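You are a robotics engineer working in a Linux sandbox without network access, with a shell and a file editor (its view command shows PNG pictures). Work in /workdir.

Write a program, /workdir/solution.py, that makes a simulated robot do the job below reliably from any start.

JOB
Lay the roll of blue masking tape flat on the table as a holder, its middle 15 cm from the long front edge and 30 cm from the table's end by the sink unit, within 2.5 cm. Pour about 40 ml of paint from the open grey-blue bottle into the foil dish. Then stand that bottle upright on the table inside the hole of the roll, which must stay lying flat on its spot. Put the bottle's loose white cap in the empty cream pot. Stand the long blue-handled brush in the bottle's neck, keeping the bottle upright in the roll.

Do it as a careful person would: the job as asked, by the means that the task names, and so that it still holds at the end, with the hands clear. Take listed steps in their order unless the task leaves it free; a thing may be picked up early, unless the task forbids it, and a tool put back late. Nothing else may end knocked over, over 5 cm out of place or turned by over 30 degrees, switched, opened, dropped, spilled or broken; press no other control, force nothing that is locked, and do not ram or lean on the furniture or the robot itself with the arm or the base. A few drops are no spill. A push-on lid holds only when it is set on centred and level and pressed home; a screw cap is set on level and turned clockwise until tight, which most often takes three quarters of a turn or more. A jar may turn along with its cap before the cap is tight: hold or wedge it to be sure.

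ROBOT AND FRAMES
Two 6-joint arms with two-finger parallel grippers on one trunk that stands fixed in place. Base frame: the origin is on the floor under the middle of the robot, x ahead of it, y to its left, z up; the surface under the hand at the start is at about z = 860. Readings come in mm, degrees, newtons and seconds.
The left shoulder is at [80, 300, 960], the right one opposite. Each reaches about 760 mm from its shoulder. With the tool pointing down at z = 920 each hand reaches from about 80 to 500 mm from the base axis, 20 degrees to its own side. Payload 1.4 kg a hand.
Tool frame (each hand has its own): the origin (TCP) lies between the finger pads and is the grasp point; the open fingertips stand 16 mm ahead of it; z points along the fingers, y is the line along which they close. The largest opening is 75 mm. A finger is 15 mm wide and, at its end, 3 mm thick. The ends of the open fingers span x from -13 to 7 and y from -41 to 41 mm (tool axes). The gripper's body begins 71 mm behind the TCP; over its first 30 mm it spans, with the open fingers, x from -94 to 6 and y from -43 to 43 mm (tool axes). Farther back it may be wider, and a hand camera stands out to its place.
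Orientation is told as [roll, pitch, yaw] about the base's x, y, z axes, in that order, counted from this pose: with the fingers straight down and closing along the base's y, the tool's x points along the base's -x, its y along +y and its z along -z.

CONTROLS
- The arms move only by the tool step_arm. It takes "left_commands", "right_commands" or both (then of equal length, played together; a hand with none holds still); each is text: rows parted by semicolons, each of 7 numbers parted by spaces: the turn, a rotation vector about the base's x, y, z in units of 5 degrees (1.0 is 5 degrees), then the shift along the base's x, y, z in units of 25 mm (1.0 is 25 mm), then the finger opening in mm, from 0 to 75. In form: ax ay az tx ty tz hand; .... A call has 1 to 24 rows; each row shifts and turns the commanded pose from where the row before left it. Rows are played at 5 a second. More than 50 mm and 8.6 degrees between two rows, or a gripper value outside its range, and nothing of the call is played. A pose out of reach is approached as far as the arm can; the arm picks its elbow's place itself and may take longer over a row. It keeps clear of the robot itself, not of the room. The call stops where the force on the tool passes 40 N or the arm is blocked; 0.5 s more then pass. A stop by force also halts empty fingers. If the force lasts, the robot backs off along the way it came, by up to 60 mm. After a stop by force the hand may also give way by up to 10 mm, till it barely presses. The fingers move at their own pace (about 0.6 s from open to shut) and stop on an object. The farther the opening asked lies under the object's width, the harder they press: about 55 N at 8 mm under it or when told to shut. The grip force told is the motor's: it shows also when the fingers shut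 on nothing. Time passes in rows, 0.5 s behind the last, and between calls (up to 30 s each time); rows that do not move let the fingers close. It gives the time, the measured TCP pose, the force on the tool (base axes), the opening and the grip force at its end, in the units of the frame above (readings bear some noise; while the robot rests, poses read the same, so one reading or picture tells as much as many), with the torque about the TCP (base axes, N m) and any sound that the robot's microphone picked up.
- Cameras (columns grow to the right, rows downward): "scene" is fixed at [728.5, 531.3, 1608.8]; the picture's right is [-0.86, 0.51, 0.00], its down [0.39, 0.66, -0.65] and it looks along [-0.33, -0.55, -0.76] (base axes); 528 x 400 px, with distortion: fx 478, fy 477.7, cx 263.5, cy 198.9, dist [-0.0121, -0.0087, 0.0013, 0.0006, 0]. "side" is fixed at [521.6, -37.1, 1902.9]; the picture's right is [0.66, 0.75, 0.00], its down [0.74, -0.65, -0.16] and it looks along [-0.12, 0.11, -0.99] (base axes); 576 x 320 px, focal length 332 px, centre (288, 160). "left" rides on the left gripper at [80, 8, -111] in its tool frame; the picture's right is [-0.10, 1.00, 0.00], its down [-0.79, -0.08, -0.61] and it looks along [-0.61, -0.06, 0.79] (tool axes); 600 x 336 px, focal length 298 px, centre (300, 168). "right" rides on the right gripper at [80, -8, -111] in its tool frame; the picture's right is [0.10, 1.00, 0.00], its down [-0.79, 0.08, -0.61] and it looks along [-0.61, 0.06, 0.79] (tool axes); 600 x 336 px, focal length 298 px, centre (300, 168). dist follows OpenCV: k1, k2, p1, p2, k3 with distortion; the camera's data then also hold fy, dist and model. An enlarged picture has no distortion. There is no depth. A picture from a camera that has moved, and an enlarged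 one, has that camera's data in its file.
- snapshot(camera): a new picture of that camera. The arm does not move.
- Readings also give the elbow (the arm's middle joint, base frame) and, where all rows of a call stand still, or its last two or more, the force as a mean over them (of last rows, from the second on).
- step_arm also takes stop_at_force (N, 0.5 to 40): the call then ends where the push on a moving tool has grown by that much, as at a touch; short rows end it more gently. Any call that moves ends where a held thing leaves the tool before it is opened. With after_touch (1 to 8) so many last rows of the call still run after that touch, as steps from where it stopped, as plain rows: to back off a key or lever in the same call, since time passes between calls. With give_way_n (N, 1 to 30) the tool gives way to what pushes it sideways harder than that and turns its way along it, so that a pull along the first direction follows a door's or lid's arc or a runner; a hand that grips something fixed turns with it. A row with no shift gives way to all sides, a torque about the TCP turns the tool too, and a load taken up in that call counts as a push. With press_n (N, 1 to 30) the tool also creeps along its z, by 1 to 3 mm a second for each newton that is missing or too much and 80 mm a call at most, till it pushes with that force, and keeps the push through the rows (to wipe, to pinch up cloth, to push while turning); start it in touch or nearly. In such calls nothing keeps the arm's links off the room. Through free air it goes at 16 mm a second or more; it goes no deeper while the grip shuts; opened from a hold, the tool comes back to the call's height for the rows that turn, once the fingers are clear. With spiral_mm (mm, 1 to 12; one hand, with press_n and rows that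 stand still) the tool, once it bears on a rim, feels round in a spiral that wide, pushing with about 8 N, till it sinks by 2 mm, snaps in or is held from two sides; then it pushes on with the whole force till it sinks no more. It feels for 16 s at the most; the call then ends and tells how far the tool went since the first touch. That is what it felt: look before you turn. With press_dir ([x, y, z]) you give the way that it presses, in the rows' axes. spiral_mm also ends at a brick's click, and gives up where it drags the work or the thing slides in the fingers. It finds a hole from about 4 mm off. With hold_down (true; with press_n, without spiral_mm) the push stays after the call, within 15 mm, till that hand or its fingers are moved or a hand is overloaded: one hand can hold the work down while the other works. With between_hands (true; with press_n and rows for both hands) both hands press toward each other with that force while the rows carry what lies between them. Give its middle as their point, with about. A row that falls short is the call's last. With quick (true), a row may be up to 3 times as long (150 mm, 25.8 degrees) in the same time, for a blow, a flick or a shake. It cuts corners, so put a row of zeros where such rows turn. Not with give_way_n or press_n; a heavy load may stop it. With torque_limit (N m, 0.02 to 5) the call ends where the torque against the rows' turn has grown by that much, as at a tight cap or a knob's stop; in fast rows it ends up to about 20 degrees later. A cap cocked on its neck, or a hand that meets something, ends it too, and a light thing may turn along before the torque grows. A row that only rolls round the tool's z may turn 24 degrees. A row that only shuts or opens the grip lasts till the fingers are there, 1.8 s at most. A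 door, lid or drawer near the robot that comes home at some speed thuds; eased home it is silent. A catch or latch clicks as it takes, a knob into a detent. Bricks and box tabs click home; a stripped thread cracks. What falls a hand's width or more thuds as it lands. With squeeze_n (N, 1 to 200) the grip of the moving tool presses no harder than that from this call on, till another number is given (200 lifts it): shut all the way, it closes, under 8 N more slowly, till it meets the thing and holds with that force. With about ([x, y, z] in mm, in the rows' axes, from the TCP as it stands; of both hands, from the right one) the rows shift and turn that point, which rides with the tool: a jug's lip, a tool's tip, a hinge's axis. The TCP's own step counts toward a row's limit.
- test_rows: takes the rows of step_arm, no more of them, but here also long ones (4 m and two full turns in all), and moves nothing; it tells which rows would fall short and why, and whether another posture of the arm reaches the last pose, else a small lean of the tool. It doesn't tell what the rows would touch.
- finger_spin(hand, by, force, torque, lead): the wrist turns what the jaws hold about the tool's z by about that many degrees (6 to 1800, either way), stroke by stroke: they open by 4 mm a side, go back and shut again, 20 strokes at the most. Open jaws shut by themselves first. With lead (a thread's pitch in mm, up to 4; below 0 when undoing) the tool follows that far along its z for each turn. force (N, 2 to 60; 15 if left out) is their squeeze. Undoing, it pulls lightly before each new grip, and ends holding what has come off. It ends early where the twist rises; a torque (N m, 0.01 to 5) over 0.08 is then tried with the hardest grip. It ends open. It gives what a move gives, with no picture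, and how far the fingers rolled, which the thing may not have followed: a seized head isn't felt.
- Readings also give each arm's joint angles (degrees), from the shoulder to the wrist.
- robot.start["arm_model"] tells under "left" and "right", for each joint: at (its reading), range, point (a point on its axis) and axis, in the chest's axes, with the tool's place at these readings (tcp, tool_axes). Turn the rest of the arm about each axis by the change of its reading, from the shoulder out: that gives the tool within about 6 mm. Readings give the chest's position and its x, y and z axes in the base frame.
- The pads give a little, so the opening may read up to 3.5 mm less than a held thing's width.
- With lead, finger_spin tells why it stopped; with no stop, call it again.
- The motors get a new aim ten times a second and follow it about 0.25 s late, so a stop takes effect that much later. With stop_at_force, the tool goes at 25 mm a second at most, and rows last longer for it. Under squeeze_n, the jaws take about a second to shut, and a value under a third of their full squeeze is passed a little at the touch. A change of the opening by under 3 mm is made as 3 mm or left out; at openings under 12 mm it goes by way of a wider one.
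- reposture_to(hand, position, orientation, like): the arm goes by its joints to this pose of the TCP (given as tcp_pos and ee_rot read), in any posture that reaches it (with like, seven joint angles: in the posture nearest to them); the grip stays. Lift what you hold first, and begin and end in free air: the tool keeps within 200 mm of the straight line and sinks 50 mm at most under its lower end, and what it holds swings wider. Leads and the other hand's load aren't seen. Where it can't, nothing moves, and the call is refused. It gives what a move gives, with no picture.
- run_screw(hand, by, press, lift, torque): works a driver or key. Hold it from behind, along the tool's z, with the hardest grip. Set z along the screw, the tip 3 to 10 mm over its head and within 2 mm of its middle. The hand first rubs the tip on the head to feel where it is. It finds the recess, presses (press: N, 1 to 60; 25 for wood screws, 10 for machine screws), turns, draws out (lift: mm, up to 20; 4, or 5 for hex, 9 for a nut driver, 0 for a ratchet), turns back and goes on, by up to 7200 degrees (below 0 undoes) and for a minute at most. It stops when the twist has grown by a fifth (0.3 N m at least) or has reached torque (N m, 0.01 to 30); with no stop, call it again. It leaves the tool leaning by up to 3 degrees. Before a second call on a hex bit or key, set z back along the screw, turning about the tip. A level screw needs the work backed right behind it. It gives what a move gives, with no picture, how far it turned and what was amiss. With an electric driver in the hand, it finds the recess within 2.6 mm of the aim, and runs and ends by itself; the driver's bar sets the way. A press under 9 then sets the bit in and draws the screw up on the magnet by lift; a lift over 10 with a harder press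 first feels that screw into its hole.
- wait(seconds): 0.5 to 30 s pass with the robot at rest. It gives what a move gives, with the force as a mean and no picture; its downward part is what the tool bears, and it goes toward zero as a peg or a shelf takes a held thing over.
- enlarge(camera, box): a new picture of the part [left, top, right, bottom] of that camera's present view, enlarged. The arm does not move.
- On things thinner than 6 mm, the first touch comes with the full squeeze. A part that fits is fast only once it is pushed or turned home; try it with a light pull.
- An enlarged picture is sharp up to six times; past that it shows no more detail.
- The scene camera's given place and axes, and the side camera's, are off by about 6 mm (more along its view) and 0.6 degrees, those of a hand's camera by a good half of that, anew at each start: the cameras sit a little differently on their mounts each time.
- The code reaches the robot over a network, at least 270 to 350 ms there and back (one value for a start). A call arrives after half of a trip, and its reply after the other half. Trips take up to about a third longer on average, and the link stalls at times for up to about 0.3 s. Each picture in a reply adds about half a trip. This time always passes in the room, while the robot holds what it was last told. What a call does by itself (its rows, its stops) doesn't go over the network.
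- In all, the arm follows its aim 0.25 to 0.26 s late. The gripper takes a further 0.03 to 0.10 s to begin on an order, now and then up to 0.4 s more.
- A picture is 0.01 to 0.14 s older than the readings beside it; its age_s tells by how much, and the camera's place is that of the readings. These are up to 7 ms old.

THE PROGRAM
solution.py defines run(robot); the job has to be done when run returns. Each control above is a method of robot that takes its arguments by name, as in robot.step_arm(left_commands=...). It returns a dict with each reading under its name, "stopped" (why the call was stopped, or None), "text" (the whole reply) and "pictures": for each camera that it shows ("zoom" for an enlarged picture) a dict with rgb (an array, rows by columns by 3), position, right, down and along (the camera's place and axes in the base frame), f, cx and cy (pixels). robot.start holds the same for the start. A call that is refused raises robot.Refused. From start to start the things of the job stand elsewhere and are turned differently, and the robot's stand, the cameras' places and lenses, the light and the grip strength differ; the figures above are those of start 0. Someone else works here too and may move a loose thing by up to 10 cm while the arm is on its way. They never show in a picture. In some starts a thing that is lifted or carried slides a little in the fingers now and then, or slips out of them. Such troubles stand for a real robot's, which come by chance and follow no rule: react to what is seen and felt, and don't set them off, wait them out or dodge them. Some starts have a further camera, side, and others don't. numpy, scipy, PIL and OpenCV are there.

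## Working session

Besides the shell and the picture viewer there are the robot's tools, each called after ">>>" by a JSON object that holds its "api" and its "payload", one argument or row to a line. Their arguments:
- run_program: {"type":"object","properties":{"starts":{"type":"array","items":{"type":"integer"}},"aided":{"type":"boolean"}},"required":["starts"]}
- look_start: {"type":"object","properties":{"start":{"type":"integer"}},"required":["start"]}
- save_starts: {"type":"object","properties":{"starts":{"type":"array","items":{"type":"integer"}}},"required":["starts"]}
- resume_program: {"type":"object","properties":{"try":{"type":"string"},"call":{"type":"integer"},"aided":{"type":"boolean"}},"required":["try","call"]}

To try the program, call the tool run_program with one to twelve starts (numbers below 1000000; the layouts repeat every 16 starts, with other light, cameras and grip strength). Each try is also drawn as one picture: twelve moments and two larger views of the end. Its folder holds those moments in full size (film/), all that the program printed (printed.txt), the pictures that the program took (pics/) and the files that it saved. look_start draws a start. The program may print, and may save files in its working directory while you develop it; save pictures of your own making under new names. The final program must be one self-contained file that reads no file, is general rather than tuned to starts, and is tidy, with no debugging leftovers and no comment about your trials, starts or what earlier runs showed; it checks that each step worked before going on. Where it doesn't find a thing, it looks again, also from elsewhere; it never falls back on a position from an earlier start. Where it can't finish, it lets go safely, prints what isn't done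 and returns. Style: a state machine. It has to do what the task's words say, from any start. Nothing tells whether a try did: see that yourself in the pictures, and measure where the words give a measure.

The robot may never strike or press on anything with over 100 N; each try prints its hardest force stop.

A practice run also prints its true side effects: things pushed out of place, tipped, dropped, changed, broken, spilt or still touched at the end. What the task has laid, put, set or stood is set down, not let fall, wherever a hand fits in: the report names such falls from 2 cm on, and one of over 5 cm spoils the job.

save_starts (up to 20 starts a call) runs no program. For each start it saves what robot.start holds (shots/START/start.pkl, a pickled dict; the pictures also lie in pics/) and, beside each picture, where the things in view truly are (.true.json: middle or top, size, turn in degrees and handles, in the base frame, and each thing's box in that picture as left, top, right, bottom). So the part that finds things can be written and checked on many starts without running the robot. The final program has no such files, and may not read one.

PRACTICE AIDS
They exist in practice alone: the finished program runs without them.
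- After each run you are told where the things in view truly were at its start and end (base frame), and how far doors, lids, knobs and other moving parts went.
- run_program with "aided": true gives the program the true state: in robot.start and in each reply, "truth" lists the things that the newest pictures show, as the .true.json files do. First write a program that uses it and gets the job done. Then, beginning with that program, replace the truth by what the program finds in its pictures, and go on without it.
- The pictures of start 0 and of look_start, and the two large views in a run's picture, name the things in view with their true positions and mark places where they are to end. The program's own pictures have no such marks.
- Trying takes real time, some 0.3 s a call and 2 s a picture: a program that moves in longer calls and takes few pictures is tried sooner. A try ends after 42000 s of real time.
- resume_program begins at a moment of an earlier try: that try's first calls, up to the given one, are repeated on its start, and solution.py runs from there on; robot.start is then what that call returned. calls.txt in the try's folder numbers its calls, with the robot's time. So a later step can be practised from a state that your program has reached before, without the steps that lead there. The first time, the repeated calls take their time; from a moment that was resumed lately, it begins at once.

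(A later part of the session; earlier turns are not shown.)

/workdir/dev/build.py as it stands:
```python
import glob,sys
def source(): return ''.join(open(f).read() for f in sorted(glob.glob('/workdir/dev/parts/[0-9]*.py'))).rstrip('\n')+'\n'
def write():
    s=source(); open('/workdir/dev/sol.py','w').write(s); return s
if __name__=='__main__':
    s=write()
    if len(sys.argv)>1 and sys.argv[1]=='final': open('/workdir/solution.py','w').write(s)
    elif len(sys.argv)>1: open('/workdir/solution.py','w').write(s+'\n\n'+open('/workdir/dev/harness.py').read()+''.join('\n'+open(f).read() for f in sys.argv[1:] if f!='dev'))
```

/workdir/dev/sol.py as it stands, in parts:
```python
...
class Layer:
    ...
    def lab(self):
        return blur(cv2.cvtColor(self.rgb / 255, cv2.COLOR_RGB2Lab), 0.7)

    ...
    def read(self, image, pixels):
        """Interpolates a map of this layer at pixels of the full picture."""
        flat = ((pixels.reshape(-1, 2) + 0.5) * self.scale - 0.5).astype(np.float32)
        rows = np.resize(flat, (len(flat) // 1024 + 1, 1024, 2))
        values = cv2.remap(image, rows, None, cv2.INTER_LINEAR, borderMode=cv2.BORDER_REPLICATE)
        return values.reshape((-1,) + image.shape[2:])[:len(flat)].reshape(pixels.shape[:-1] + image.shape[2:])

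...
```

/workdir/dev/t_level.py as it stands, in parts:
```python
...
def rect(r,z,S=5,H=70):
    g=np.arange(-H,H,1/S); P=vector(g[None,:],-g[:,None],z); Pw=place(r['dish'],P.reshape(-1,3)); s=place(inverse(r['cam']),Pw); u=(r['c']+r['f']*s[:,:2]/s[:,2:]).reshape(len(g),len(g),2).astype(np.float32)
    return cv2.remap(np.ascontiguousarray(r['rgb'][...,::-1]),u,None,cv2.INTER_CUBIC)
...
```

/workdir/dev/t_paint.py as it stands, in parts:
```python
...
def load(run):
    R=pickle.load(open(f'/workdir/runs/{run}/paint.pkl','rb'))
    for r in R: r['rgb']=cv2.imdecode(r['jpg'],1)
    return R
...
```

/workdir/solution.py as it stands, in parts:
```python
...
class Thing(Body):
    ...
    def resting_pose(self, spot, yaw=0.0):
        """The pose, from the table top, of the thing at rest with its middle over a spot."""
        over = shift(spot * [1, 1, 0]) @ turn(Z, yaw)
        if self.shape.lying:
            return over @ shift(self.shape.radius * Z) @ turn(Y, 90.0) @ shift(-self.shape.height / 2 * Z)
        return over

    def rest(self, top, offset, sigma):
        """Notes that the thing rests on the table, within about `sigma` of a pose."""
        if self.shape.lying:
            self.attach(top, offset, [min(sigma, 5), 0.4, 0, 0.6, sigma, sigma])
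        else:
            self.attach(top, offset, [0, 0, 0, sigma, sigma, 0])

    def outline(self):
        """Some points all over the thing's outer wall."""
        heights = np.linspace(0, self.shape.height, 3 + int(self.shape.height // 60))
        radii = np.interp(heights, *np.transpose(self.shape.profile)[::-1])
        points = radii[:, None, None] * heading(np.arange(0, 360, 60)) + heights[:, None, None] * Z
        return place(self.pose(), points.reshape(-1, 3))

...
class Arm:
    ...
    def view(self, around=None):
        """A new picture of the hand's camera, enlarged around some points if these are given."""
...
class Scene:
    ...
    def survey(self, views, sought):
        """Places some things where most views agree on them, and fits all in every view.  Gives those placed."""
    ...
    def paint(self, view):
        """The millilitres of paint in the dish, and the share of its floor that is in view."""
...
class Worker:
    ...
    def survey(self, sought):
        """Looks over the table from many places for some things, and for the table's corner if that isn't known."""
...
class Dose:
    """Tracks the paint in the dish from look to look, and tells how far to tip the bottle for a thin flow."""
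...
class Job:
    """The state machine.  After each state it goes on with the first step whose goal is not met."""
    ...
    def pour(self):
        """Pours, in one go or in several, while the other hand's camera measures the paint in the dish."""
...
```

```bash
cd /workdir/dev && cat > t_flow.py <<'EOF'
import pickle,numpy as np
from scipy.optimize import least_squares
np.set_printoptions(precision=2,suppress=True,linewidth=200)
P=pickle.load(open('pours.pkl','rb')); runs=[]
for name,r in P.items():
    if name[:3]<'019' or name[-3:]=='186' or r[:,3].max()<20: continue
    i=np.argmax(r[:,3]>2); off=np.nanmean((r[:,2]-r[:,1])[r[:,1]>70]); r=r[i-3:].copy(); r[:,1]+=off
    j=np.argmax(r[:,1]<60); fin=r[j,3] if name[:3]!='021' else None; r=r[:j]
    if name[:3]=='021': r=r[:26]
    if name[-3:]=='200': fin=None
    runs.append((name,r,fin))
DT=.05
def sim(r,fin,g,th0,tr,kk):
    k,n,c,tau=g; t=r[:,0]-r[0,0]; T=np.arange(0,t[-1]+9,DT)
    kt=np.r_[np.c_[t-.75,t-.45].ravel()[1:],t[-1]+1.05,t[-1]+3]; ka=np.r_[np.repeat(r[:,1],2)[:-1],r[-1,1],r[-1,1]-22]
    th=np.interp(T,kt,ka); gate=np.clip((T-tr)/DT/4,0,1); V=A=0; out=[]
    for a,gt in zip(th,gate):
        E=max(c*(a-th0)-V,0); V+=DT*gt*k*kk*20*(E/20)**n; A+=DT*(V-A)/tau; out.append(A)
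    return np.interp(t+.35,T,out),out[-1]
def res(x):
    out=[]
    for i,(nm,r,fin) in enumerate(runs):
        th0,tr,lk=x[4+3*i:7+3*i]; a,f=sim(r,fin,x[:4],th0,tr,np.exp(lk))
        out+=list((a-r[:,3])/(0.7+.05*r[:,3]))+[(f-fin)/2.5 if fin else 0,lk/.25]
    return np.array(out)
x=np.r_[.2,1,9,.5,np.tile([80.5,4.3,0],len(runs))]
s=least_squares(res,x,loss='soft_l1',diff_step=None,x_scale=np.r_[.05,.2,1,.2,np.tile([.5,.5,.2],len(runs))],max_nfev=25); x=s.x
print('k n c tau',x[:4],'rms',np.sqrt(np.mean(s.fun**2)))
for i,(nm,r,fin) in enumerate(runs):
    th0,tr,lk=x[4+3*i:7+3*i]; a,f=sim(r,fin,x[:4],th0,tr,np.exp(lk)); print(nm[-3:],f'th0 {th0:.1f} rel {tr-(r[3,0]-r[0,0]):.1f} k {np.exp(lk):.2f} fin {f:.1f} {fin}',(r[:,3]-a)[2:16].round(0))
EOF
time python t_flow.py
```

```text
k n c tau [0.09 1.11 9.03 0.85] rms 0.8746385632467255
177 th0 75.2 rel -1.8 k 0.96 fin 39.6 40.48488277688223 [-0.  0. -2.]
182 th0 79.5 rel -4.3 k 0.97 fin 36.6 49.526072498098756 [-0.  1.  0. -0. -1. -1. -1.  0. -0. -0.  2.  1. -0. -0.]
183 th0 79.5 rel -1.8 k 1.13 fin 43.8 51.69415372163177 [-0. -0.  0.  0.  0. -0. -0. -1. -0.  1.  3.  0.  0. -2.]
185 th0 79.0 rel -1.9 k 0.98 fin 39.7 51.69415372163177 [ 0. -0.  0.  0.  1. -0. -1. -1. -1. -2. -1.  1.  0.  0.]
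188 th0 79.7 rel -2.6 k 1.02 fin 40.8 51.69415372163177 [-1.  0.  1.  0. -0. -0. -1. -2. -0.  1.  3.  2.  1. -1.]
189 th0 79.5 rel -3.1 k 1.05 fin 39.9 50.96919921184074 [-0.  0.  1.  1. -0. -0. -1. -0. -1.  0. -0.  1. -1. -1.]
191 th0 78.6 rel -2.0 k 1.05 fin 36.9 41.51612698278721 [-0.  0.  2. -0. -1. -2. -0.  1.  0. -2. -0.]
192 th0 79.0 rel -2.2 k 0.94 fin 33.1 37.553237824786315 [ 0.  0.  0.  0. -1. -1. -2.  4.]
193 th0 79.3 rel -3.1 k 1.04 fin 35.3 48.09196529686523 [-0.  1.  1.  0. -1. -1.  0. -1. -1.]
194 th0 77.8 rel -2.1 k 1.07 fin 33.4 31.816574442745925 [-0. -0.  0.  1.]
195 th0 78.9 rel -1.1 k 1.02 fin 34.6 41.5418156252647 [ 0. -0.  1.  0. -1. -2. -2.  1.]
196 th0 77.1 rel -1.9 k 1.03 fin 32.7 32.30071527562991 [-0.  1. -0.]
197 th0 73.9 rel -1.6 k 1.05 fin 43.0 42.05102831016495 [-0. -0.  2.]
198 th0 79.4 rel -2.6 k 1.04 fin 31.6 32.118210529613066 [ 0. -1.  1.  0.  0. -0. -3.  1.]
200 th0 79.3 rel -3.5 k 1.03 fin 31.0 None [-0.  1.  0.  0. -1. -2.  1. -0.]
202 th0 77.8 rel -1.8 k 0.95 fin 39.2 40.16485396809268 [-0. -0.  1. -1. -4.  1.]
203 th0 78.1 rel -1.7 k 1.00 fin 31.3 31.2494985994357 [-0.  0.  1. -2.  1.]
206 th0 74.1 rel -1.6 k 0.94 fin 42.1 43.807281694452485 [ 0.  0. -3.]
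207 th0 73.0 rel -1.7 k 0.94 fin 49.7 50.24650664876029 [ 1. -0. -0.]
198 th0 79.5 rel -4.4 k 0.96 fin 58.3 None [-0. -0.  0.  1.  0. -0. -0. -1. -2.  1. -0. -0.  0. -3.]
203 th0 79.4 rel -4.4 k 0.84 fin 51.4 None [-1. -0.  1.  1.  0.  0.  1.  0. -0.  0.  0.  1.  1.  1.]
real	0m10.849s
user	0m12.304s
sys	0m0.056s
```

```bash
cd /workdir/dev && cat > t_flow2.py <<'EOF'
import sys
exec(open('t_flow.py').read().split('def sim')[0])
S0=float(sys.argv[1])
def seen(v): return v+np.interp(v,[24,28,35,40,46,52],[0,1,-3,0,3.5,2])
def sim(r,fin,g,th0,tr,kk):
    k,n,c,tau,tb=g; t=r[:,0]-r[0,0]; T=np.arange(0,t[-1]+9,DT)
    kt=np.r_[np.c_[t-.75,t-.45].ravel()[1:],t[-1]+1.05,t[-1]+4.5]; ka=np.r_[np.repeat(r[:,1],2)[:-1],r[-1,1],r[-1,1]-39]
    th=np.interp(T,kt,ka); gate=np.clip((T-tr)/DT/4,0,1); V=A=0; out=[]; b=th[0]
    for a,gt in zip(th,gate):
        b+=DT*(a-b)/max(tb,DT); E=max(c*(b-th0)-V,0); V+=DT*gt*k*kk*20*(E/20)**n; A+=DT*(V-A)/max(tau,DT); out.append(A)
    return seen(np.interp(t+.35,T,out)),seen(out[-1])
def res(x):
    out=[]
    for i,(nm,r,fin) in enumerate(runs):
        th0,tr,lk=x[5+3*i:8+3*i]; a,f=sim(r,fin,x[:5],th0,tr,np.exp(lk))
        out+=list((a-r[:,3])/(0.7+.05*r[:,3]))+[(f-fin)/2.5 if fin else 0,lk/.25,(th0-x[-1])/S0]
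    return np.array(out)
x=np.r_[.12,1.5,8.5,.6,.5,np.tile([79.5,4.3,0],len(runs)),79.5]
s=least_squares(res,x,loss='soft_l1',x_scale=np.r_[.05,.2,1,.2,.3,np.tile([.5,.5,.2],len(runs)),.5],max_nfev=40); x=s.x
print('k n c tau tb',x[:5],'th0',x[-1],'cost',s.cost)
for i,(nm,r,fin) in enumerate(runs):
    th0,tr,lk=x[5+3*i:8+3*i]; a,f=sim(r,fin,x[:5],th0,tr,np.exp(lk)); print(nm[-3:],f'th0 {th0:.1f} rel {tr-(r[3,0]-r[0,0]):.1f} k {np.exp(lk):.2f} fin {f:.1f} {fin or 0:.1f}',(r[:,3]-a)[2:16].round(0))
EOF
python t_flow2.py 0.5 & python t_flow2.py 4 > f4.txt; wait; head -1 f4.txt; cut -c1-50 f4.txt | tail -21
```

```text
k n c tau tb [0.03 2.58 9.08 1.74 0.05] th0 77.59038569783418 cost 70.41312385273909
177 th0 77.5 rel -1.9 k 1.09 fin 40.1 40.5 [-0.  0. -2.]
182 th0 77.7 rel -5.0 k 0.90 fin 36.9 49.5 [ 0.  1.  0. -0. -1. -1. -2. -0. -1. -2.  1.  1.  1.  2.]
183 th0 77.7 rel -2.2 k 0.99 fin 47.5 51.7 [-0. -0.  1.  0. -0. -1. -1. -1. -0.  0.  2.  1.  1.  1.]
185 th0 77.4 rel -2.1 k 0.97 fin 41.5 51.7 [ 0.  0.  1.  0. -0. -1. -1. -2. -1. -3. -1.  1.  2.  2.]
188 th0 77.9 rel -3.8 k 0.93 fin 44.6 51.7 [-1.  1.  1.  0.  0. -1. -1. -2. -0.  0.  1.  1.  1.  0.]
189 th0 77.7 rel -3.8 k 0.96 fin 42.6 51.0 [-0.  1.  1.  0. -1. -1. -1. -1. -1. -1. -1.  1.  0.  1.]
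191 th0 77.6 rel -2.2 k 0.95 fin 31.6 41.5 [-1.  1.  2. -1. -2. -3. -0.  2.  2.  1.  4.]
192 th0 77.8 rel -3.1 k 0.93 fin 31.4 37.6 [-0.  0.  1.  0. -1. -1. -1.  5.]
193 th0 77.6 rel -3.6 k 0.97 fin 35.3 48.1 [-0.  1.  0. -0. -1. -2. -1. -1.  1.]
194 th0 77.5 rel -2.2 k 1.09 fin 31.7 31.8 [-0.  0. -0.  1.]
195 th0 77.7 rel -1.7 k 1.00 fin 31.8 41.5 [-0. -0.  1.  1. -1. -1. -1.  3.]
196 th0 77.6 rel -2.0 k 1.04 fin 32.5 32.3 [-0.  1. -0.]
197 th0 77.2 rel -1.7 k 1.38 fin 42.2 42.1 [-0. -0.  3.]
198 th0 77.8 rel -3.4 k 0.95 fin 31.2 32.1 [ 0. -1.  1.  0.  0. -0. -3.  0.]
200 th0 77.7 rel -4.3 k 0.98 fin 30.9 0.0 [-1.  1.  0.  0. -1. -2.  1. -1.]
202 th0 77.3 rel -1.7 k 1.01 fin 37.6 40.2 [ 0.  0.  0. -3. -3.  5.]
203 th0 77.6 rel -1.9 k 1.02 fin 30.5 31.2 [-0.  0.  0. -2.  1.]
206 th0 77.2 rel -1.8 k 1.23 fin 42.5 43.8 [ 0. -0. -2.]
207 th0 77.4 rel -2.0 k 1.09 fin 49.5 50.2 [ 0. -1.  4.]
198 th0 77.8 rel -5.5 k 0.94 fin 61.3 0.0 [-0. -0.  1.  1.  0. -0. -0. -1. -1.  2. -0. -1.  1. -1.]
203 th0 77.7 rel -5.7 k 0.81 fin 55.1 0.0 [-0.  0.  1.  1.  1.  1.  1.  0. -0.  0.  1.  1.  1. -0.]
k n c tau tb [ 0.02  1.93  9.01  1.02 -0.01] th0 76.30364820305452 cost 62.162843044884326
177 th0 74.4 rel -1.8 k 1.02 fin 39.9 40.5 [-0.  0
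182 th0 77.3 rel -4.3 k 0.94 fin 36.4 49.5 [-0.  1
183 th0 77.4 rel -2.2 k 1.10 fin 46.2 51.7 [-0. -0
185 th0 76.7 rel -1.9 k 0.92 fin 42.2 51.7 [ 0. -0
188 th0 77.6 rel -2.8 k 1.01 fin 42.1 51.7 [-1.  0
189 th0 77.2 rel -3.2 k 0.98 fin 41.8 51.0 [-0.  0
191 th0 76.2 rel -2.1 k 0.95 fin 38.3 41.5 [-0.  1
192 th0 77.1 rel -2.5 k 1.00 fin 30.9 37.6 [-0. -0
193 th0 76.9 rel -3.1 k 0.99 fin 34.6 48.1 [-0.  1
194 th0 75.4 rel -2.0 k 1.02 fin 31.9 31.8 [-0.  0
195 th0 76.9 rel -1.4 k 1.03 fin 31.6 41.5 [ 0. -0
196 th0 75.4 rel -1.9 k 1.02 fin 31.3 32.3 [-0.  1
197 th0 73.6 rel -1.6 k 1.06 fin 42.1 42.1 [-0. -0
198 th0 77.3 rel -2.8 k 1.02 fin 30.5 32.1 [ 0. -1
200 th0 77.1 rel -3.6 k 1.01 fin 30.5 0.0 [-0.  1.
202 th0 75.6 rel -1.7 k 0.96 fin 40.3 40.2 [ 0.  0
203 th0 76.1 rel -1.8 k 1.01 fin 30.4 31.2 [-0.  0
206 th0 73.8 rel -1.6 k 1.02 fin 43.1 43.8 [ 0.  0
207 th0 73.9 rel -1.9 k 1.04 fin 50.8 50.2 [ 1. -2
198 th0 77.6 rel -4.6 k 1.00 fin 60.2 0.0 [-0. -0.
203 th0 77.5 rel -4.3 k 0.91 fin 53.3 0.0 [-1. -0./workdir/dev/t_flow2.py:10: RuntimeWarning: overflow encountered in scalar power
  b+=DT*(a-b)/max(tb,DT); E=max(c*(b-th0)-V,0); V+=DT*gt*k*kk*20*(E/20)**n; A+=DT*(V-A)/max(tau,DT); out.append(A)
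/workdir/dev/t_flow2.py:10: RuntimeWarning: invalid value encountered in scalar subtract
  b+=DT*(a-b)/max(tb,DT); E=max(c*(b-th0)-V,0); V+=DT*gt*k*kk*20*(E/20)**n; A+=DT*(V-A)/max(tau,DT); out.append(A)
/workdir/dev/t_flow2.py:10: RuntimeWarning: overflow encountered in scalar power
  b+=DT*(a-b)/max(tb,DT); E=max(c*(b-th0)-V,0); V+=DT*gt*k*kk*20*(E/20)**n; A+=DT*(V-A)/max(tau,DT); out.append(A)
/workdir/dev/t_flow2.py:10: RuntimeWarning: invalid value encountered in scalar subtract
  b+=DT*(a-b)/max(tb,DT); E=max(c*(b-th0)-V,0); V+=DT*gt*k*kk*20*(E/20)**n; A+=DT*(V-A)/max(tau,DT); out.append(A)
```

```bash
cd /workdir/dev
cat > exp_table.py <<'EOF'

def _next(self,angle):
    if angle<81.8: return angle+np.interp(angle,[45,68,80],[5,1.5,0.6])
    if angle>85.5: self.amount=40; return None
    return angle+0.22
Dose.next_angle=_next
def _measure(self,watcher,pouring=False):
    self.scene.paint(watcher.view(self.dish.outline()))
Job.measure_paint=_measure
_exp=Worker.expect; Worker.expect=lambda s,v,t: None if t.name=='dish' else _exp(s,v,t)
_dis=Scene.discover; Scene.discover=lambda s,v,t,*a: False if t.name=='dish' else _dis(s,v,t,*a)
def main(robot):
    global _JOB
    _JOB=J=Job(robot); J.survey()
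    J.dish.rest(J.scene.top,J.dish.resting_pose(J.spot+[-10,-15,0]),0.01)
    J.in_roll=partial(to_pour,J.scene)
    J.pour()
EOF
python build.py dev && cat exp_table.py >> ../solution.py
```

```text
(no output)
```

>>> {"api": "run_program", "payload": {
  "starts": [198,203],
  "aided": true
}}

```text
start 198: the program ran to its end; ended at 242 s after 137 calls; force stops 0; side effects: paint blue is still touched; picture: runs/022_start198/film.png
truly, at the start (base frame, mm): masking tape middle [584.0, 164.0, 872.0], turned 163.0 degrees; steel table top [880.0, -350.0, 860.0], turned -180.0 degrees; paint bottle middle [516.0, -145.0, 933.0], turned 18.0 degrees; foil dish middle [588.0, -272.0, 872.0], turned -89.0 degrees; paint bottle cap middle [500.0, -50.0, 868.0], turned -180.0 degrees; mixing pot middle [637.0, -80.0, 890.0], turned 12.0 degrees; art brush middle [557.0, -448.0, 865.0], turned 126.0 degrees; paint blue top [516.0, -145.0, 864.0], turned 18.0 degrees; glue stick middle [740.0, -370.0, 904.0], turned -90.0 degrees; glue stick cap middle [740.0, -370.0, 943.0], turned -90.0 degrees; blunt pencil middle [758.0, -272.0, 864.0], turned -91.0 degrees; flower painting middle [755.0, 270.0, 860.0], turned -169.0 degrees; blunt pencil middle [771.0, -308.0, 864.0], turned -82.0 degrees; blunt pencil middle [778.0, -241.0, 864.0], turned -97.0 degrees; rubber stamp middle [740.0, -470.0, 899.0], turned -102.0 degrees; blank card middle [762.0, -155.0, 860.0], turned -173.0 degrees
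truly, at the end (base frame, mm): masking tape middle [584.0, 164.0, 872.0], turned 163.0 degrees; steel table top [880.0, -350.0, 860.0], turned -180.0 degrees; paint bottle middle [569.0, 36.0, 989.0], turned 5.0 degrees; foil dish middle [588.0, -272.0, 872.0], turned -89.0 degrees; paint bottle cap middle [500.0, -50.0, 868.0], turned -180.0 degrees; mixing pot middle [637.0, -80.0, 890.0], turned 12.0 degrees; art brush middle [557.0, -448.0, 865.0], turned 126.0 degrees; paint blue top [570.0, 34.0, 920.0], turned 5.0 degrees; blank card middle [755.0, 39.0, 860.0], turned -176.0 degrees; blank card middle [778.0, -58.0, 860.0], turned 175.0 degrees; sun painting middle [770.0, 155.0, 860.0], turned 172.0 degrees; blank card middle [762.0, -155.0, 860.0], turned -173.0 degrees; flower painting middle [755.0, 270.0, 860.0], turned -169.0 degrees; blunt pencil middle [778.0, -241.0, 864.0], turned -97.0 degrees; blunt pencil middle [758.0, -272.0, 864.0], turned -91.0 degrees; glue stick cap middle [740.0, -370.0, 943.0], turned -90.0 degrees
truly, parts that move: turntable plate turns from 0 (shut) to 360 (open) degrees: 0 at the start, 0 to 0 on the way, 0 at the end
ml=40.0

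start 203: the program ran to its end; ended at 226 s after 136 calls; force stops 0; side effects: spilled 26 ml or g; paint blue is still touched; something was spilt; picture: runs/022_start203/film.png
truly, at the start (base frame, mm): masking tape middle [622.0, 227.0, 872.0], turned 171.0 degrees; steel table top [880.0, -300.0, 860.0], turned -180.0 degrees; paint bottle middle [501.0, -66.0, 933.0], turned 74.0 degrees; foil dish middle [570.0, -200.0, 872.0], turned -180.0 degrees; paint bottle cap middle [500.0, 0.0, 868.0], turned -180.0 degrees; mixing pot middle [651.0, -89.0, 890.0], turned -8.0 degrees; art brush middle [489.0, -396.0, 865.0], turned 77.0 degrees; paint blue top [501.0, -66.0, 864.0], turned 74.0 degrees; glue stick middle [740.0, -320.0, 904.0], turned -90.0 degrees; glue stick cap middle [740.0, -320.0, 943.0], turned -90.0 degrees; flower painting middle [755.0, 320.0, 860.0], turned -169.0 degrees; rubber stamp middle [740.0, -420.0, 899.0], turned -102.0 degrees; blunt pencil middle [758.0, -222.0, 864.0], turned -91.0 degrees; blunt pencil middle [771.0, -258.0, 864.0], turned -82.0 degrees; sun painting middle [770.0, 205.0, 860.0], turned 172.0 degrees; blunt pencil middle [778.0, -191.0, 864.0], turned -97.0 degrees
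truly, at the end (base frame, mm): masking tape middle [622.0, 227.0, 872.0], turned 171.0 degrees; steel table top [880.0, -300.0, 860.0], turned -180.0 degrees; paint bottle middle [569.0, 91.0, 989.0], turned 56.0 degrees; foil dish middle [570.0, -200.0, 872.0], turned -180.0 degrees; paint bottle cap middle [500.0, 0.0, 868.0], turned -180.0 degrees; mixing pot middle [651.0, -89.0, 890.0], turned -8.0 degrees; art brush middle [489.0, -396.0, 865.0], turned 77.0 degrees; paint blue top [570.0, 90.0, 920.0], turned 56.0 degrees; blank card middle [755.0, 89.0, 860.0], turned -176.0 degrees; sun painting middle [770.0, 205.0, 860.0], turned 172.0 degrees; blank card middle [778.0, -8.0, 860.0], turned 175.0 degrees; blank card middle [762.0, -105.0, 860.0], turned -173.0 degrees; flower painting middle [755.0, 320.0, 860.0], turned -169.0 degrees; blunt pencil middle [778.0, -191.0, 864.0], turned -97.0 degrees; blunt pencil middle [758.0, -222.0, 864.0], turned -91.0 degrees; turntable plate middle [950.0, 100.0, 904.0], turned to 0.0 degrees (shut 0.0, open 360.0)
truly, parts that move: turntable plate turns from 0 (shut) to 360 (open) degrees: 0 at the start, 0 to 0 on the way, 0 at the end
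ml=40.0
```

```bash
cd /workdir/dev; cat > t_tab.py <<'EOF'
import pickle,numpy as np,cv2,glob,sys
rows=[]
for d in sorted(glob.glob('../runs/'+sys.argv[1])):
    P=pickle.load(open(d+'/paint.pkl','rb')); D=pickle.load(open(d+'/log.pkl','rb')); t=0; tr={}
    for n,k,r in D['log']:
        t=r.get('t',t)
        if n=='enlarge':
            b=[x for x in r.get('truth') or [] if x['name']=='paint bottle']
            if b: tr.setdefault(t,b[0].get('tilt',0))
    R=np.array([(p['ang'],tr.get(p['t'],np.nan),p['ml']) for p in P]); off=np.nanmean((R[:,1]-R[:,0])[R[:,0]>70])
    print(d,f'{off:+.2f}',' '.join(f'{a+off:.1f}:{m:.1f}' for a,_,m in R[-24:]))
    row=[]
    for p in [P[i] for i in(-19,-12,-6,-3,-1)]:
        im=cv2.resize(cv2.imdecode(p['jpg'],1)[...,::-1].copy(),(400,224)); cv2.putText(im,f"{p['ang']+off:.1f} {p['ml']:.1f}",(2,14),0,.5,(0,255,255),1); row.append(im)
    rows.append(np.hstack(row))
cv2.imwrite('m1.png',np.vstack(rows))
EOF
python t_tab.py '022*'; python - <<'EOF'
import pickle,numpy as np
P=pickle.load(open('/workdir/dev/pours.pkl','rb'))
for k in('021_start198','021_start203'):
    r=P[k]; off=np.nanmean((r[:,2]-r[:,1])[r[:,1]>70]); print(k,' '.join(f'{a+off:.1f}:{m:.1f}' for _,a,_,m in r if 80<a+off<87))
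EOF
```

```text
../runs/022_start198 -0.54 77.7:0.0 78.4:0.0 79.0:0.0 79.7:0.0 80.5:0.0 80.8:0.0 81.4:0.0 81.8:0.0 82.3:0.0 82.3:0.0 82.3:0.0 82.8:0.0 82.8:0.0 83.2:0.0 83.2:0.0 83.2:0.0 83.7:0.0 83.8:0.0 84.2:0.0 84.7:0.0 84.7:0.0 84.8:0.0 44.1:0.0 44.1:0.0
../runs/022_start203 -0.56 78.1:0.0 78.4:0.0 79.4:0.0 79.6:0.0 80.6:0.0 81.2:0.0 81.7:0.0 81.7:0.0 82.1:0.0 82.3:0.0 82.7:4.2 82.7:7.5 83.2:9.8 83.2:12.8 83.6:15.7 83.6:18.7 84.2:21.4 84.2:23.6 84.7:25.3 84.7:26.7 84.7:27.9 85.4:28.8 44.6:31.0 44.6:31.0
021_start198 80.8:0.0 81.3:1.7 81.9:3.9 81.9:7.3 82.4:10.3 82.4:12.1 82.9:14.0 83.3:16.7 83.2:18.5 83.7:20.3 83.7:25.7 84.0:26.5 84.6:28.6 84.6:31.9 85.1:30.6 85.1:36.8 85.1:36.0 85.7:41.0 85.7:43.8 85.9:46.7 86.5:51.0 86.5:54.6 86.5:53.9
021_start203 80.2:0.0 81.0:0.6 81.4:2.7 81.6:5.3 81.9:7.4 82.1:8.7 82.1:10.7 82.7:13.1 82.7:14.6 83.0:16.0 83.4:18.6 83.4:20.9 83.9:23.4 83.9:25.5 84.4:27.3 84.4:28.6 84.8:30.3 85.4:32.2 85.4:32.8 85.4:35.8 85.9:39.6 85.9:41.1 86.5:42.8 86.6:46.0
```

View /workdir/dev/m1.png

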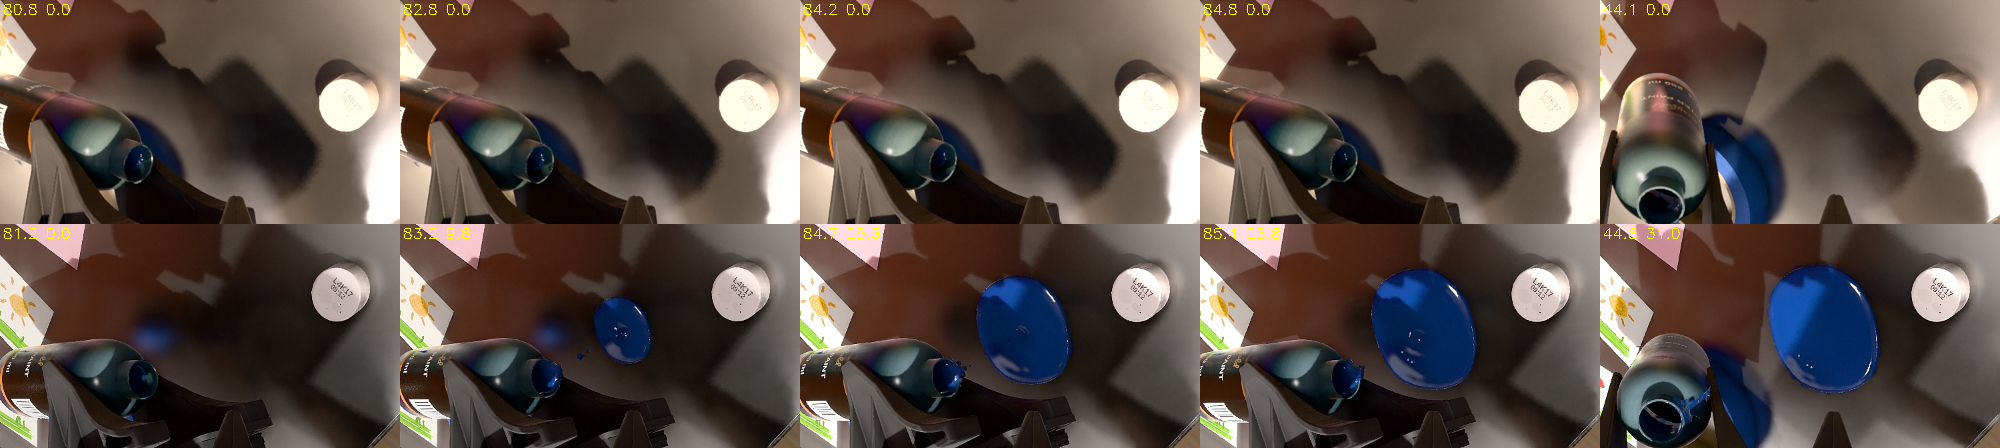

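```bash
cd /workdir/dev && cat t_paint.py | head -20; cat > t_area.py <<'EOF'
from t_paint import *
R=load('022_start203'); ims=[]
for r in R[-15:]:
    S=4; im=rect(r,3,S=S,H=65); f=im.astype(float); b,g,rr=f[...,0],f[...,1],f[...,2]
    m=((b-(rr+g)/2)/(b+20)>.2).astype(np.uint8); n,lab,st,_=cv2.connectedComponentsWithStats(m); k=lab[65*S,65*S+20] or 1+st[1:,4].argmax()
    c=max(cv2.findContours((lab==k).astype(np.uint8),cv2.RETR_EXTERNAL,cv2.CHAIN_APPROX_NONE)[0],key=cv2.contourArea); a=cv2.contourArea(cv2.convexHull(c))/S/S
    print(f"{r['ang']:.1f} {r['ml']:.1f} area {a:.0f} d {2*np.sqrt(a/np.pi):.1f}"); cv2.drawContours(im,[cv2.convexHull(c)],0,(0,255,0),1); ims.append(cv2.resize(im,(300,300)))
cv2.imwrite('m1.png',np.hstack(ims[4::2]))
EOF
python t_area.py; cat ../runs/022_start203/printed.txt; grep -i -n "spil" ../runs/022_start203/calls.txt | head
```

```text
from t_level import *
import sys
def load(run):
    R=pickle.load(open(f'/workdir/runs/{run}/paint.pkl','rb'))
    for r in R: r['rgb']=cv2.imdecode(r['jpg'],1)
    return R
if __name__=='__main__':
    run=sys.argv[1]; idx=[int(a) for a in sys.argv[2:]]; R=load(run); ims=[]
    for i in idx:
        r=R[i]; im=rect(r,5,S=2.5); eye=origin(inverse(r['dish'])@r['cam'])
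        b,g,rr=np.moveaxis(im.astype(float),2,0); bl=(b-(rr+g)/2)/(b+20)
        m=cv2.applyColorMap((np.clip(bl,0,.8)*318).astype(np.uint8),cv2.COLORMAP_JET)
        im=(255*(im/255.)**.7).astype(np.uint8)
        for x in (im,m): cv2.circle(x,(175,175),110,(0,255,0),1)
        cv2.putText(im,f"{i} t={r['t']:.1f} {r['ang']:.0f}d {r['ml']:.1f}ml el{np.degrees(np.arcsin(unit(eye)[2])):.0f} d{length(eye):.0f}",(2,14),0,.5,(0,255,255),1); ims.append(np.vstack([im,m]))
    cv2.imwrite('m1.png',np.hstack(ims))
82.9 0.0 area 737 d 30.6
83.3 4.2 area 833 d 32.6
83.3 7.5 area 1627 d 45.5
83.7 9.8 area 1906 d 49.3
83.7 12.8 area 2474 d 56.1
84.2 15.7 area 3042 d 62.2
84.2 18.7 area 3592 d 67.6
84.8 21.4 area 4106 d 72.3
84.8 23.6 area 4629 d 76.8
85.2 25.3 area 5045 d 80.1
85.2 26.7 area 5491 d 83.6
85.3 27.9 area 5945 d 87.0
86.0 28.8 area 6260 d 89.3
45.1 31.0 area 7049 d 94.7
45.1 31.0 area 7051 d 94.8
ml=40.0
```

View /workdir/dev/m1.png

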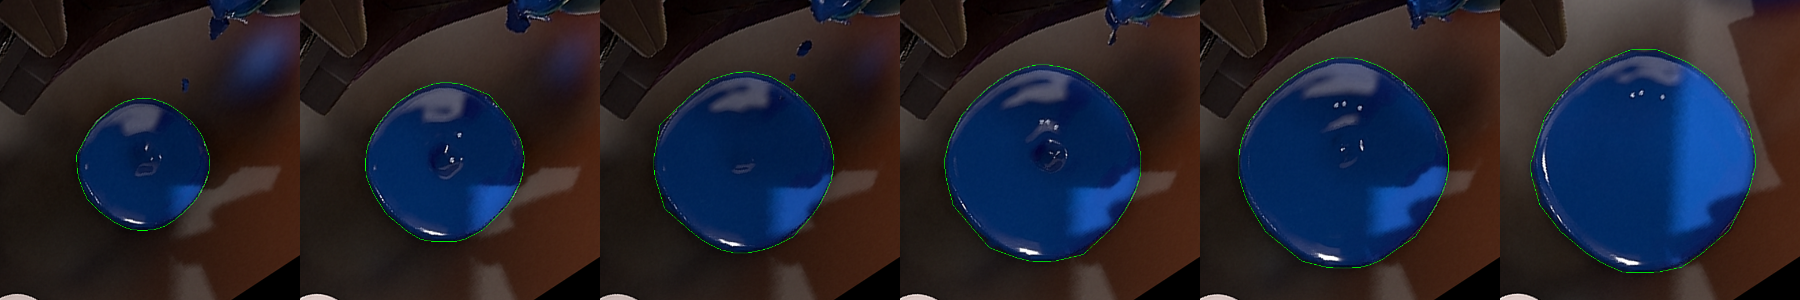

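```bash
cd /workdir/dev && ls ../runs/016*/ ../runs/016*/film; ls ../runs/016*/pics | tail -5; ls ../runs/022_start203/film; cat ../runs/016*/printed.txt | tail -5
```

```text
../runs/016_start3/:
calls.txt
crops0.jpg
film
film.png
log.pkl
out.txt
pics
printed.txt
rec.pkl
solution.py
w.pkl

../runs/016_start3/film:
00_0s.png
01_27s.png
02_59s.png
03_96s.png
04_124s.png
05_156s.png
06_209s.png
07_262s.png
08_331s.png
09_407s.png
10_539s.png
11_641s.png
273_zoom.png
294_zoom.json
294_zoom.png
306_zoom.json
306_zoom.png
00_0s.png
01_11s.png
02_33s.png
03_47s.png
04_77s.png
05_89s.png
06_111s.png
07_128s.png
08_154s.png
09_171s.png
10_203s.png
11_226s.png
up4 g by J2,J3,J4 [160. 170. 196.] J4 [212. 212. 173. 186.] tq4 [260. 129. 248.  73.]
up5 g by J2,J3,J4 [157. 183. 201.] J4 [206. 211. 200. 186.] tq4 [268. 216. 160. 211.]
spilt_a g by J2,J3,J4 [130. 121. 104.] J4 [ 94. 106. 125.  90.] tq4 [ 64.  45. 156.  88.]
spilt_b g by J2,J3,J4 [ 90. 140.  94.] J4 [101.  64. 103. 108.] tq4 [110. 100. 111. 149.]
```

```bash
cd /workdir/dev && ls ../runs/016*/pics | tr '\n' ' '; cat ../runs/016*/printed.txt | cut -c1-100; python - <<'EOF'
import cv2,glob
a=cv2.imread(glob.glob('/workdir/runs/016*/film/11*')[0]); b=cv2.imread(glob.glob('/workdir/runs/022_start203/film/11*')[0]); print(a.shape,b.shape)
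import numpy as np
cv2.imwrite('m1.png',np.hstack([a,b]))
EOF
```

```text
000_left.json 000_left.png 000_right.json 000_right.png 000_scene.json 000_scene.png 000_side.json 000_side.png 008_left.json 008_left.png 011_left.json 011_left.png 015_left.json 015_left.png 018_left.json 018_left.png 022_right.json 022_right.png 024_right.json 024_right.png 029_right.json 029_right.png 032_right.json 032_right.png 036_right.json 036_right.png 040_right.json 040_right.png 051_right.json 051_right.png 059_left.json 059_left.png 060_zoom.json 060_zoom.png 063_zoom.json 063_zoom.png 077_zoom.json 077_zoom.png 093_zoom.json 093_zoom.png 096_zoom.json 096_zoom.png 098_zoom.json 098_zoom.png 100_zoom.json 100_zoom.png 102_zoom.json 102_zoom.png 104_zoom.json 104_zoom.png 106_zoom.json 106_zoom.png 109_zoom.json 109_zoom.png 111_zoom.json 111_zoom.png 113_zoom.json 113_zoom.png 115_zoom.json 115_zoom.png 117_zoom.json 117_zoom.png 119_zoom.json 119_zoom.png 122_zoom.json 122_zoom.png 128_zoom.json 128_zoom.png 144_zoom.json 144_zoom.png 146_zoom.json 146_zoom.png 148_zoom.json 148_zoom.png 150_zoom.json 150_zoom.png 152_zoom.json 152_zoom.png 158_zoom.json 158_zoom.png 173_zoom.json 173_zoom.png 175_zoom.json 175_zoom.png 177_zoom.json 177_zoom.png 179_zoom.json 179_zoom.png 182_zoom.json 182_zoom.png 187_zoom.json 187_zoom.png 202_zoom.json 202_zoom.png 204_zoom.json 204_zoom.png 207_zoom.json 207_zoom.png 209_zoom.json 209_zoom.png 211_zoom.json 211_zoom.png 217_zoom.json 217_zoom.png 231_zoom.json 231_zoom.png 233_zoom.json 233_zoom.png 235_zoom.json 235_zoom.png 237_zoom.json 237_zoom.png 239_zoom.json 239_zoom.png 245_zoom.json 245_zoom.png 259_zoom.json 259_zoom.png 261_zoom.json 261_zoom.png 264_zoom.json 264_zoom.png 266_zoom.json 266_zoom.png 268_zoom.json 268_zoom.png 273_zoom.json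 273_zoom.png 294_zoom.json 294_zoom.png 306_zoom.json 306_zoom.png 5.]
up0 g by J2,J3,J4 [232. 194. 221.] J4 [250. 230. 186. 216.] tq4 [188. 299. 280. 299.]
up1 g by J2,J3,J4 [203. 273. 185.] J4 [172. 176. 193. 201.] tq4 [146. 134. 178. 207.]
up2 g by J2,J3,J4 [211. 179. 179.] J4 [162. 169. 178. 207.] tq4 [221. 256. 161. 173.]
up3 g by J2,J3,J4 [193. 249. 159.] J4 [151. 149. 151. 184.] tq4 [206. 246. 242. 160.]
up4 g by J2,J3,J4 [160. 170. 196.] J4 [212. 212. 173. 186.] tq4 [260. 129. 248.  73.]
up5 g by J2,J3,J4 [157. 183. 201.] J4 [206. 211. 200. 186.] tq4 [268. 216. 160. 211.]
spilt_a g by J2,J3,J4 [130. 121. 104.] J4 [ 94. 106. 125.  90.] tq4 [ 64.  45. 156.  88.]
spilt_b g by J2,J3,J4 [ 90. 140.  94.] J4 [101.  64. 103. 108.] tq4 [110. 100. 111. 149.]

(400, 640, 3) (400, 640, 3)
```

View /workdir/dev/m1.png

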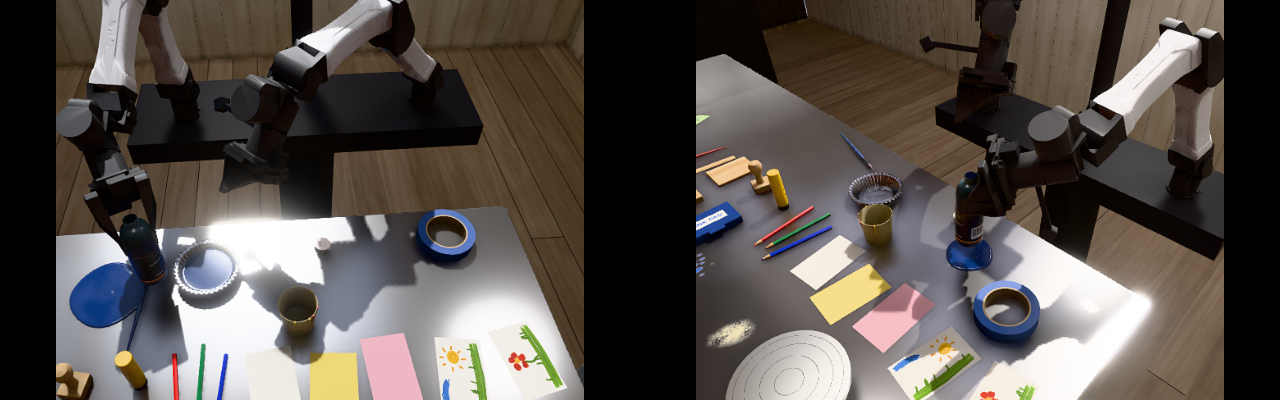

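```bash
cd /workdir/dev && python - <<'EOF'
import cv2,glob,json,numpy as np
ims=[]
for run,seed in(('016*',(105,295)),('022_start203',(329,258))):
    d=glob.glob('/workdir/runs/'+run)[0]; im=cv2.imread(glob.glob(d+'/film/11*')[0])[:,56:584]; J=json.load(open(d+'/pics/000_scene.json'))
    R=np.array([J['right'],J['down'],J['along']],float); C=np.array(J['position'],float); f=J.get('fx',J.get('f')); K=np.array([[f,0,J['cx']],[0,J.get('fy',f),J['cy']],[0,0,1]]); dist=np.array(J.get('dist',[0]*5),float)
    ray=R.T@np.r_[(seed[0]-56-J['cx'])/f,(seed[1]-J['cy'])/f,1]; P0=C+ray*(862-C[2])/ray[2]
    g=np.arange(-100,100,.4); X,Y=np.meshgrid(g,g); P=np.stack([P0[0]+X,P0[1]+Y,0*X+862],-1).reshape(-1,3)
    px=cv2.projectPoints((P-C)@R.T,np.zeros(3),np.zeros(3),K,dist)[0].reshape(500,500,2).astype(np.float32)
    r=cv2.remap(im,px,None,cv2.INTER_CUBIC); b,gg,rr=np.moveaxis(r.astype(float),2,0); m=((b-(rr+gg)/2)/(b+20)>.25).astype(np.uint8)
    m=cv2.morphologyEx(m,cv2.MORPH_OPEN,cv2.getStructuringElement(2,(41,41)))
    n,lab,st,_=cv2.connectedComponentsWithStats(m); k=1+st[1:,4].argmax(); c=cv2.convexHull(max(cv2.findContours((lab==k).astype(np.uint8),0,1)[0],key=cv2.contourArea)); a=cv2.contourArea(c)*.16
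    print(run,P0.round(),a,2*np.sqrt(a/np.pi)); cv2.drawContours(r,[c],0,(0,255,0),1); ims.append(r)
cv2.imwrite('m1.png',np.hstack(ims))
EOF
```

```text
016* [ 570. -419.  862.] 14158.16 134.2636555166274
022_start203 [569.  92. 862.] 5974.0 87.21429378403441
```

View /workdir/dev/m1.png

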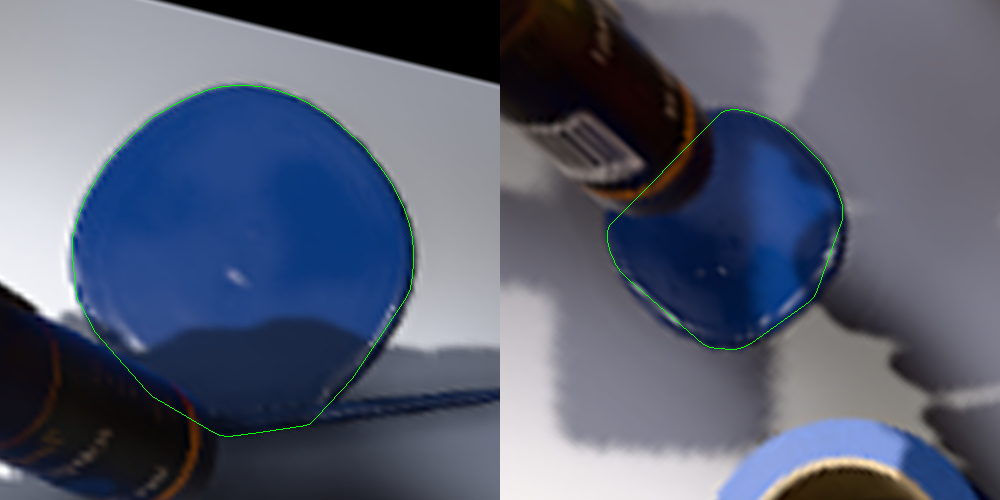

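```bash
cd /workdir/dev
sed -i 's/angle>85.5/angle>87.5/' exp_table.py && python build.py dev && cat exp_table.py >> ../solution.py
```

```text
(no output)
```

>>> {"api": "run_program", "payload": {
  "starts": [198,203],
  "aided": true
}}

```text
start 198: the program ran to its end; ended at 282 s after 161 calls; force stops 0; side effects: spilled 36 ml or g; paint blue is still touched; something was spilt; picture: runs/023_start198/film.png
truly, at the start (base frame, mm): masking tape middle [584.0, 164.0, 872.0], turned 163.0 degrees; steel table top [880.0, -350.0, 860.0], turned -180.0 degrees; paint bottle middle [516.0, -145.0, 933.0], turned 18.0 degrees; foil dish middle [588.0, -272.0, 872.0], turned -89.0 degrees; paint bottle cap middle [500.0, -50.0, 868.0], turned -180.0 degrees; mixing pot middle [637.0, -80.0, 890.0], turned 12.0 degrees; art brush middle [557.0, -448.0, 865.0], turned 126.0 degrees; paint blue top [516.0, -145.0, 864.0], turned 18.0 degrees; glue stick middle [740.0, -370.0, 904.0], turned -90.0 degrees; glue stick cap middle [740.0, -370.0, 943.0], turned -90.0 degrees; blunt pencil middle [758.0, -272.0, 864.0], turned -91.0 degrees; flower painting middle [755.0, 270.0, 860.0], turned -169.0 degrees; blunt pencil middle [771.0, -308.0, 864.0], turned -82.0 degrees; blunt pencil middle [778.0, -241.0, 864.0], turned -97.0 degrees; rubber stamp middle [740.0, -470.0, 899.0], turned -102.0 degrees; blank card middle [762.0, -155.0, 860.0], turned -173.0 degrees
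truly, at the end (base frame, mm): masking tape middle [584.0, 164.0, 872.0], turned 163.0 degrees; steel table top [880.0, -350.0, 860.0], turned -180.0 degrees; paint bottle middle [569.0, 33.0, 990.0], turned 4.0 degrees; foil dish middle [588.0, -272.0, 872.0], turned -89.0 degrees; paint bottle cap middle [500.0, -50.0, 868.0], turned -180.0 degrees; mixing pot middle [637.0, -80.0, 890.0], turned 12.0 degrees; art brush middle [557.0, -448.0, 865.0], turned 126.0 degrees; paint blue top [570.0, 31.0, 921.0], turned 4.0 degrees; blank card middle [755.0, 39.0, 860.0], turned -176.0 degrees; blank card middle [778.0, -58.0, 860.0], turned 175.0 degrees; sun painting middle [770.0, 155.0, 860.0], turned 172.0 degrees; blank card middle [762.0, -155.0, 860.0], turned -173.0 degrees; flower painting middle [755.0, 270.0, 860.0], turned -169.0 degrees; blunt pencil middle [778.0, -241.0, 864.0], turned -97.0 degrees; blunt pencil middle [758.0, -272.0, 864.0], turned -91.0 degrees; turntable plate middle [950.0, 50.0, 904.0], turned to 0.0 degrees (shut 0.0, open 360.0)
truly, parts that move: turntable plate turns from 0 (shut) to 360 (open) degrees: 0 at the start, 0 to 0 on the way, 0 at the end
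ml=40.0

start 203: the program ran to its end; ended at 248 s after 155 calls; force stops 0; side effects: spilled 42 ml or g; paint blue is still touched; something was spilt; picture: runs/023_start203/film.png
truly, at the start (base frame, mm): masking tape middle [622.0, 227.0, 872.0], turned 171.0 degrees; steel table top [880.0, -300.0, 860.0], turned -180.0 degrees; paint bottle middle [501.0, -66.0, 933.0], turned 74.0 degrees; foil dish middle [570.0, -200.0, 872.0], turned -180.0 degrees; paint bottle cap middle [500.0, 0.0, 868.0], turned -180.0 degrees; mixing pot middle [651.0, -89.0, 890.0], turned -8.0 degrees; art brush middle [489.0, -396.0, 865.0], turned 77.0 degrees; paint blue top [501.0, -66.0, 864.0], turned 74.0 degrees; glue stick middle [740.0, -320.0, 904.0], turned -90.0 degrees; glue stick cap middle [740.0, -320.0, 943.0], turned -90.0 degrees; flower painting middle [755.0, 320.0, 860.0], turned -169.0 degrees; rubber stamp middle [740.0, -420.0, 899.0], turned -102.0 degrees; blunt pencil middle [758.0, -222.0, 864.0], turned -91.0 degrees; blunt pencil middle [771.0, -258.0, 864.0], turned -82.0 degrees; sun painting middle [770.0, 205.0, 860.0], turned 172.0 degrees; blunt pencil middle [778.0, -191.0, 864.0], turned -97.0 degrees
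truly, at the end (base frame, mm): masking tape middle [622.0, 227.0, 872.0], turned 171.0 degrees; steel table top [880.0, -300.0, 860.0], turned -180.0 degrees; paint bottle middle [569.0, 90.0, 995.0], turned 54.0 degrees; foil dish middle [570.0, -200.0, 872.0], turned -180.0 degrees; paint bottle cap middle [500.0, 0.0, 868.0], turned -180.0 degrees; mixing pot middle [651.0, -89.0, 890.0], turned -8.0 degrees; art brush middle [489.0, -396.0, 865.0], turned 77.0 degrees; paint blue top [571.0, 88.0, 926.0], turned 54.0 degrees; blank card middle [755.0, 89.0, 860.0], turned -176.0 degrees; sun painting middle [770.0, 205.0, 860.0], turned 172.0 degrees; blank card middle [778.0, -8.0, 860.0], turned 175.0 degrees; blank card middle [762.0, -105.0, 860.0], turned -173.0 degrees; flower painting middle [755.0, 320.0, 860.0], turned -169.0 degrees; blunt pencil middle [778.0, -191.0, 864.0], turned -97.0 degrees; blunt pencil middle [758.0, -222.0, 864.0], turned -91.0 degrees; turntable plate middle [950.0, 100.0, 904.0], turned to 0.0 degrees (shut 0.0, open 360.0)
truly, parts that move: turntable plate turns from 0 (shut) to 360 (open) degrees: 0 at the start, 0 to 0 on the way, 0 at the end
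ml=40.0
```

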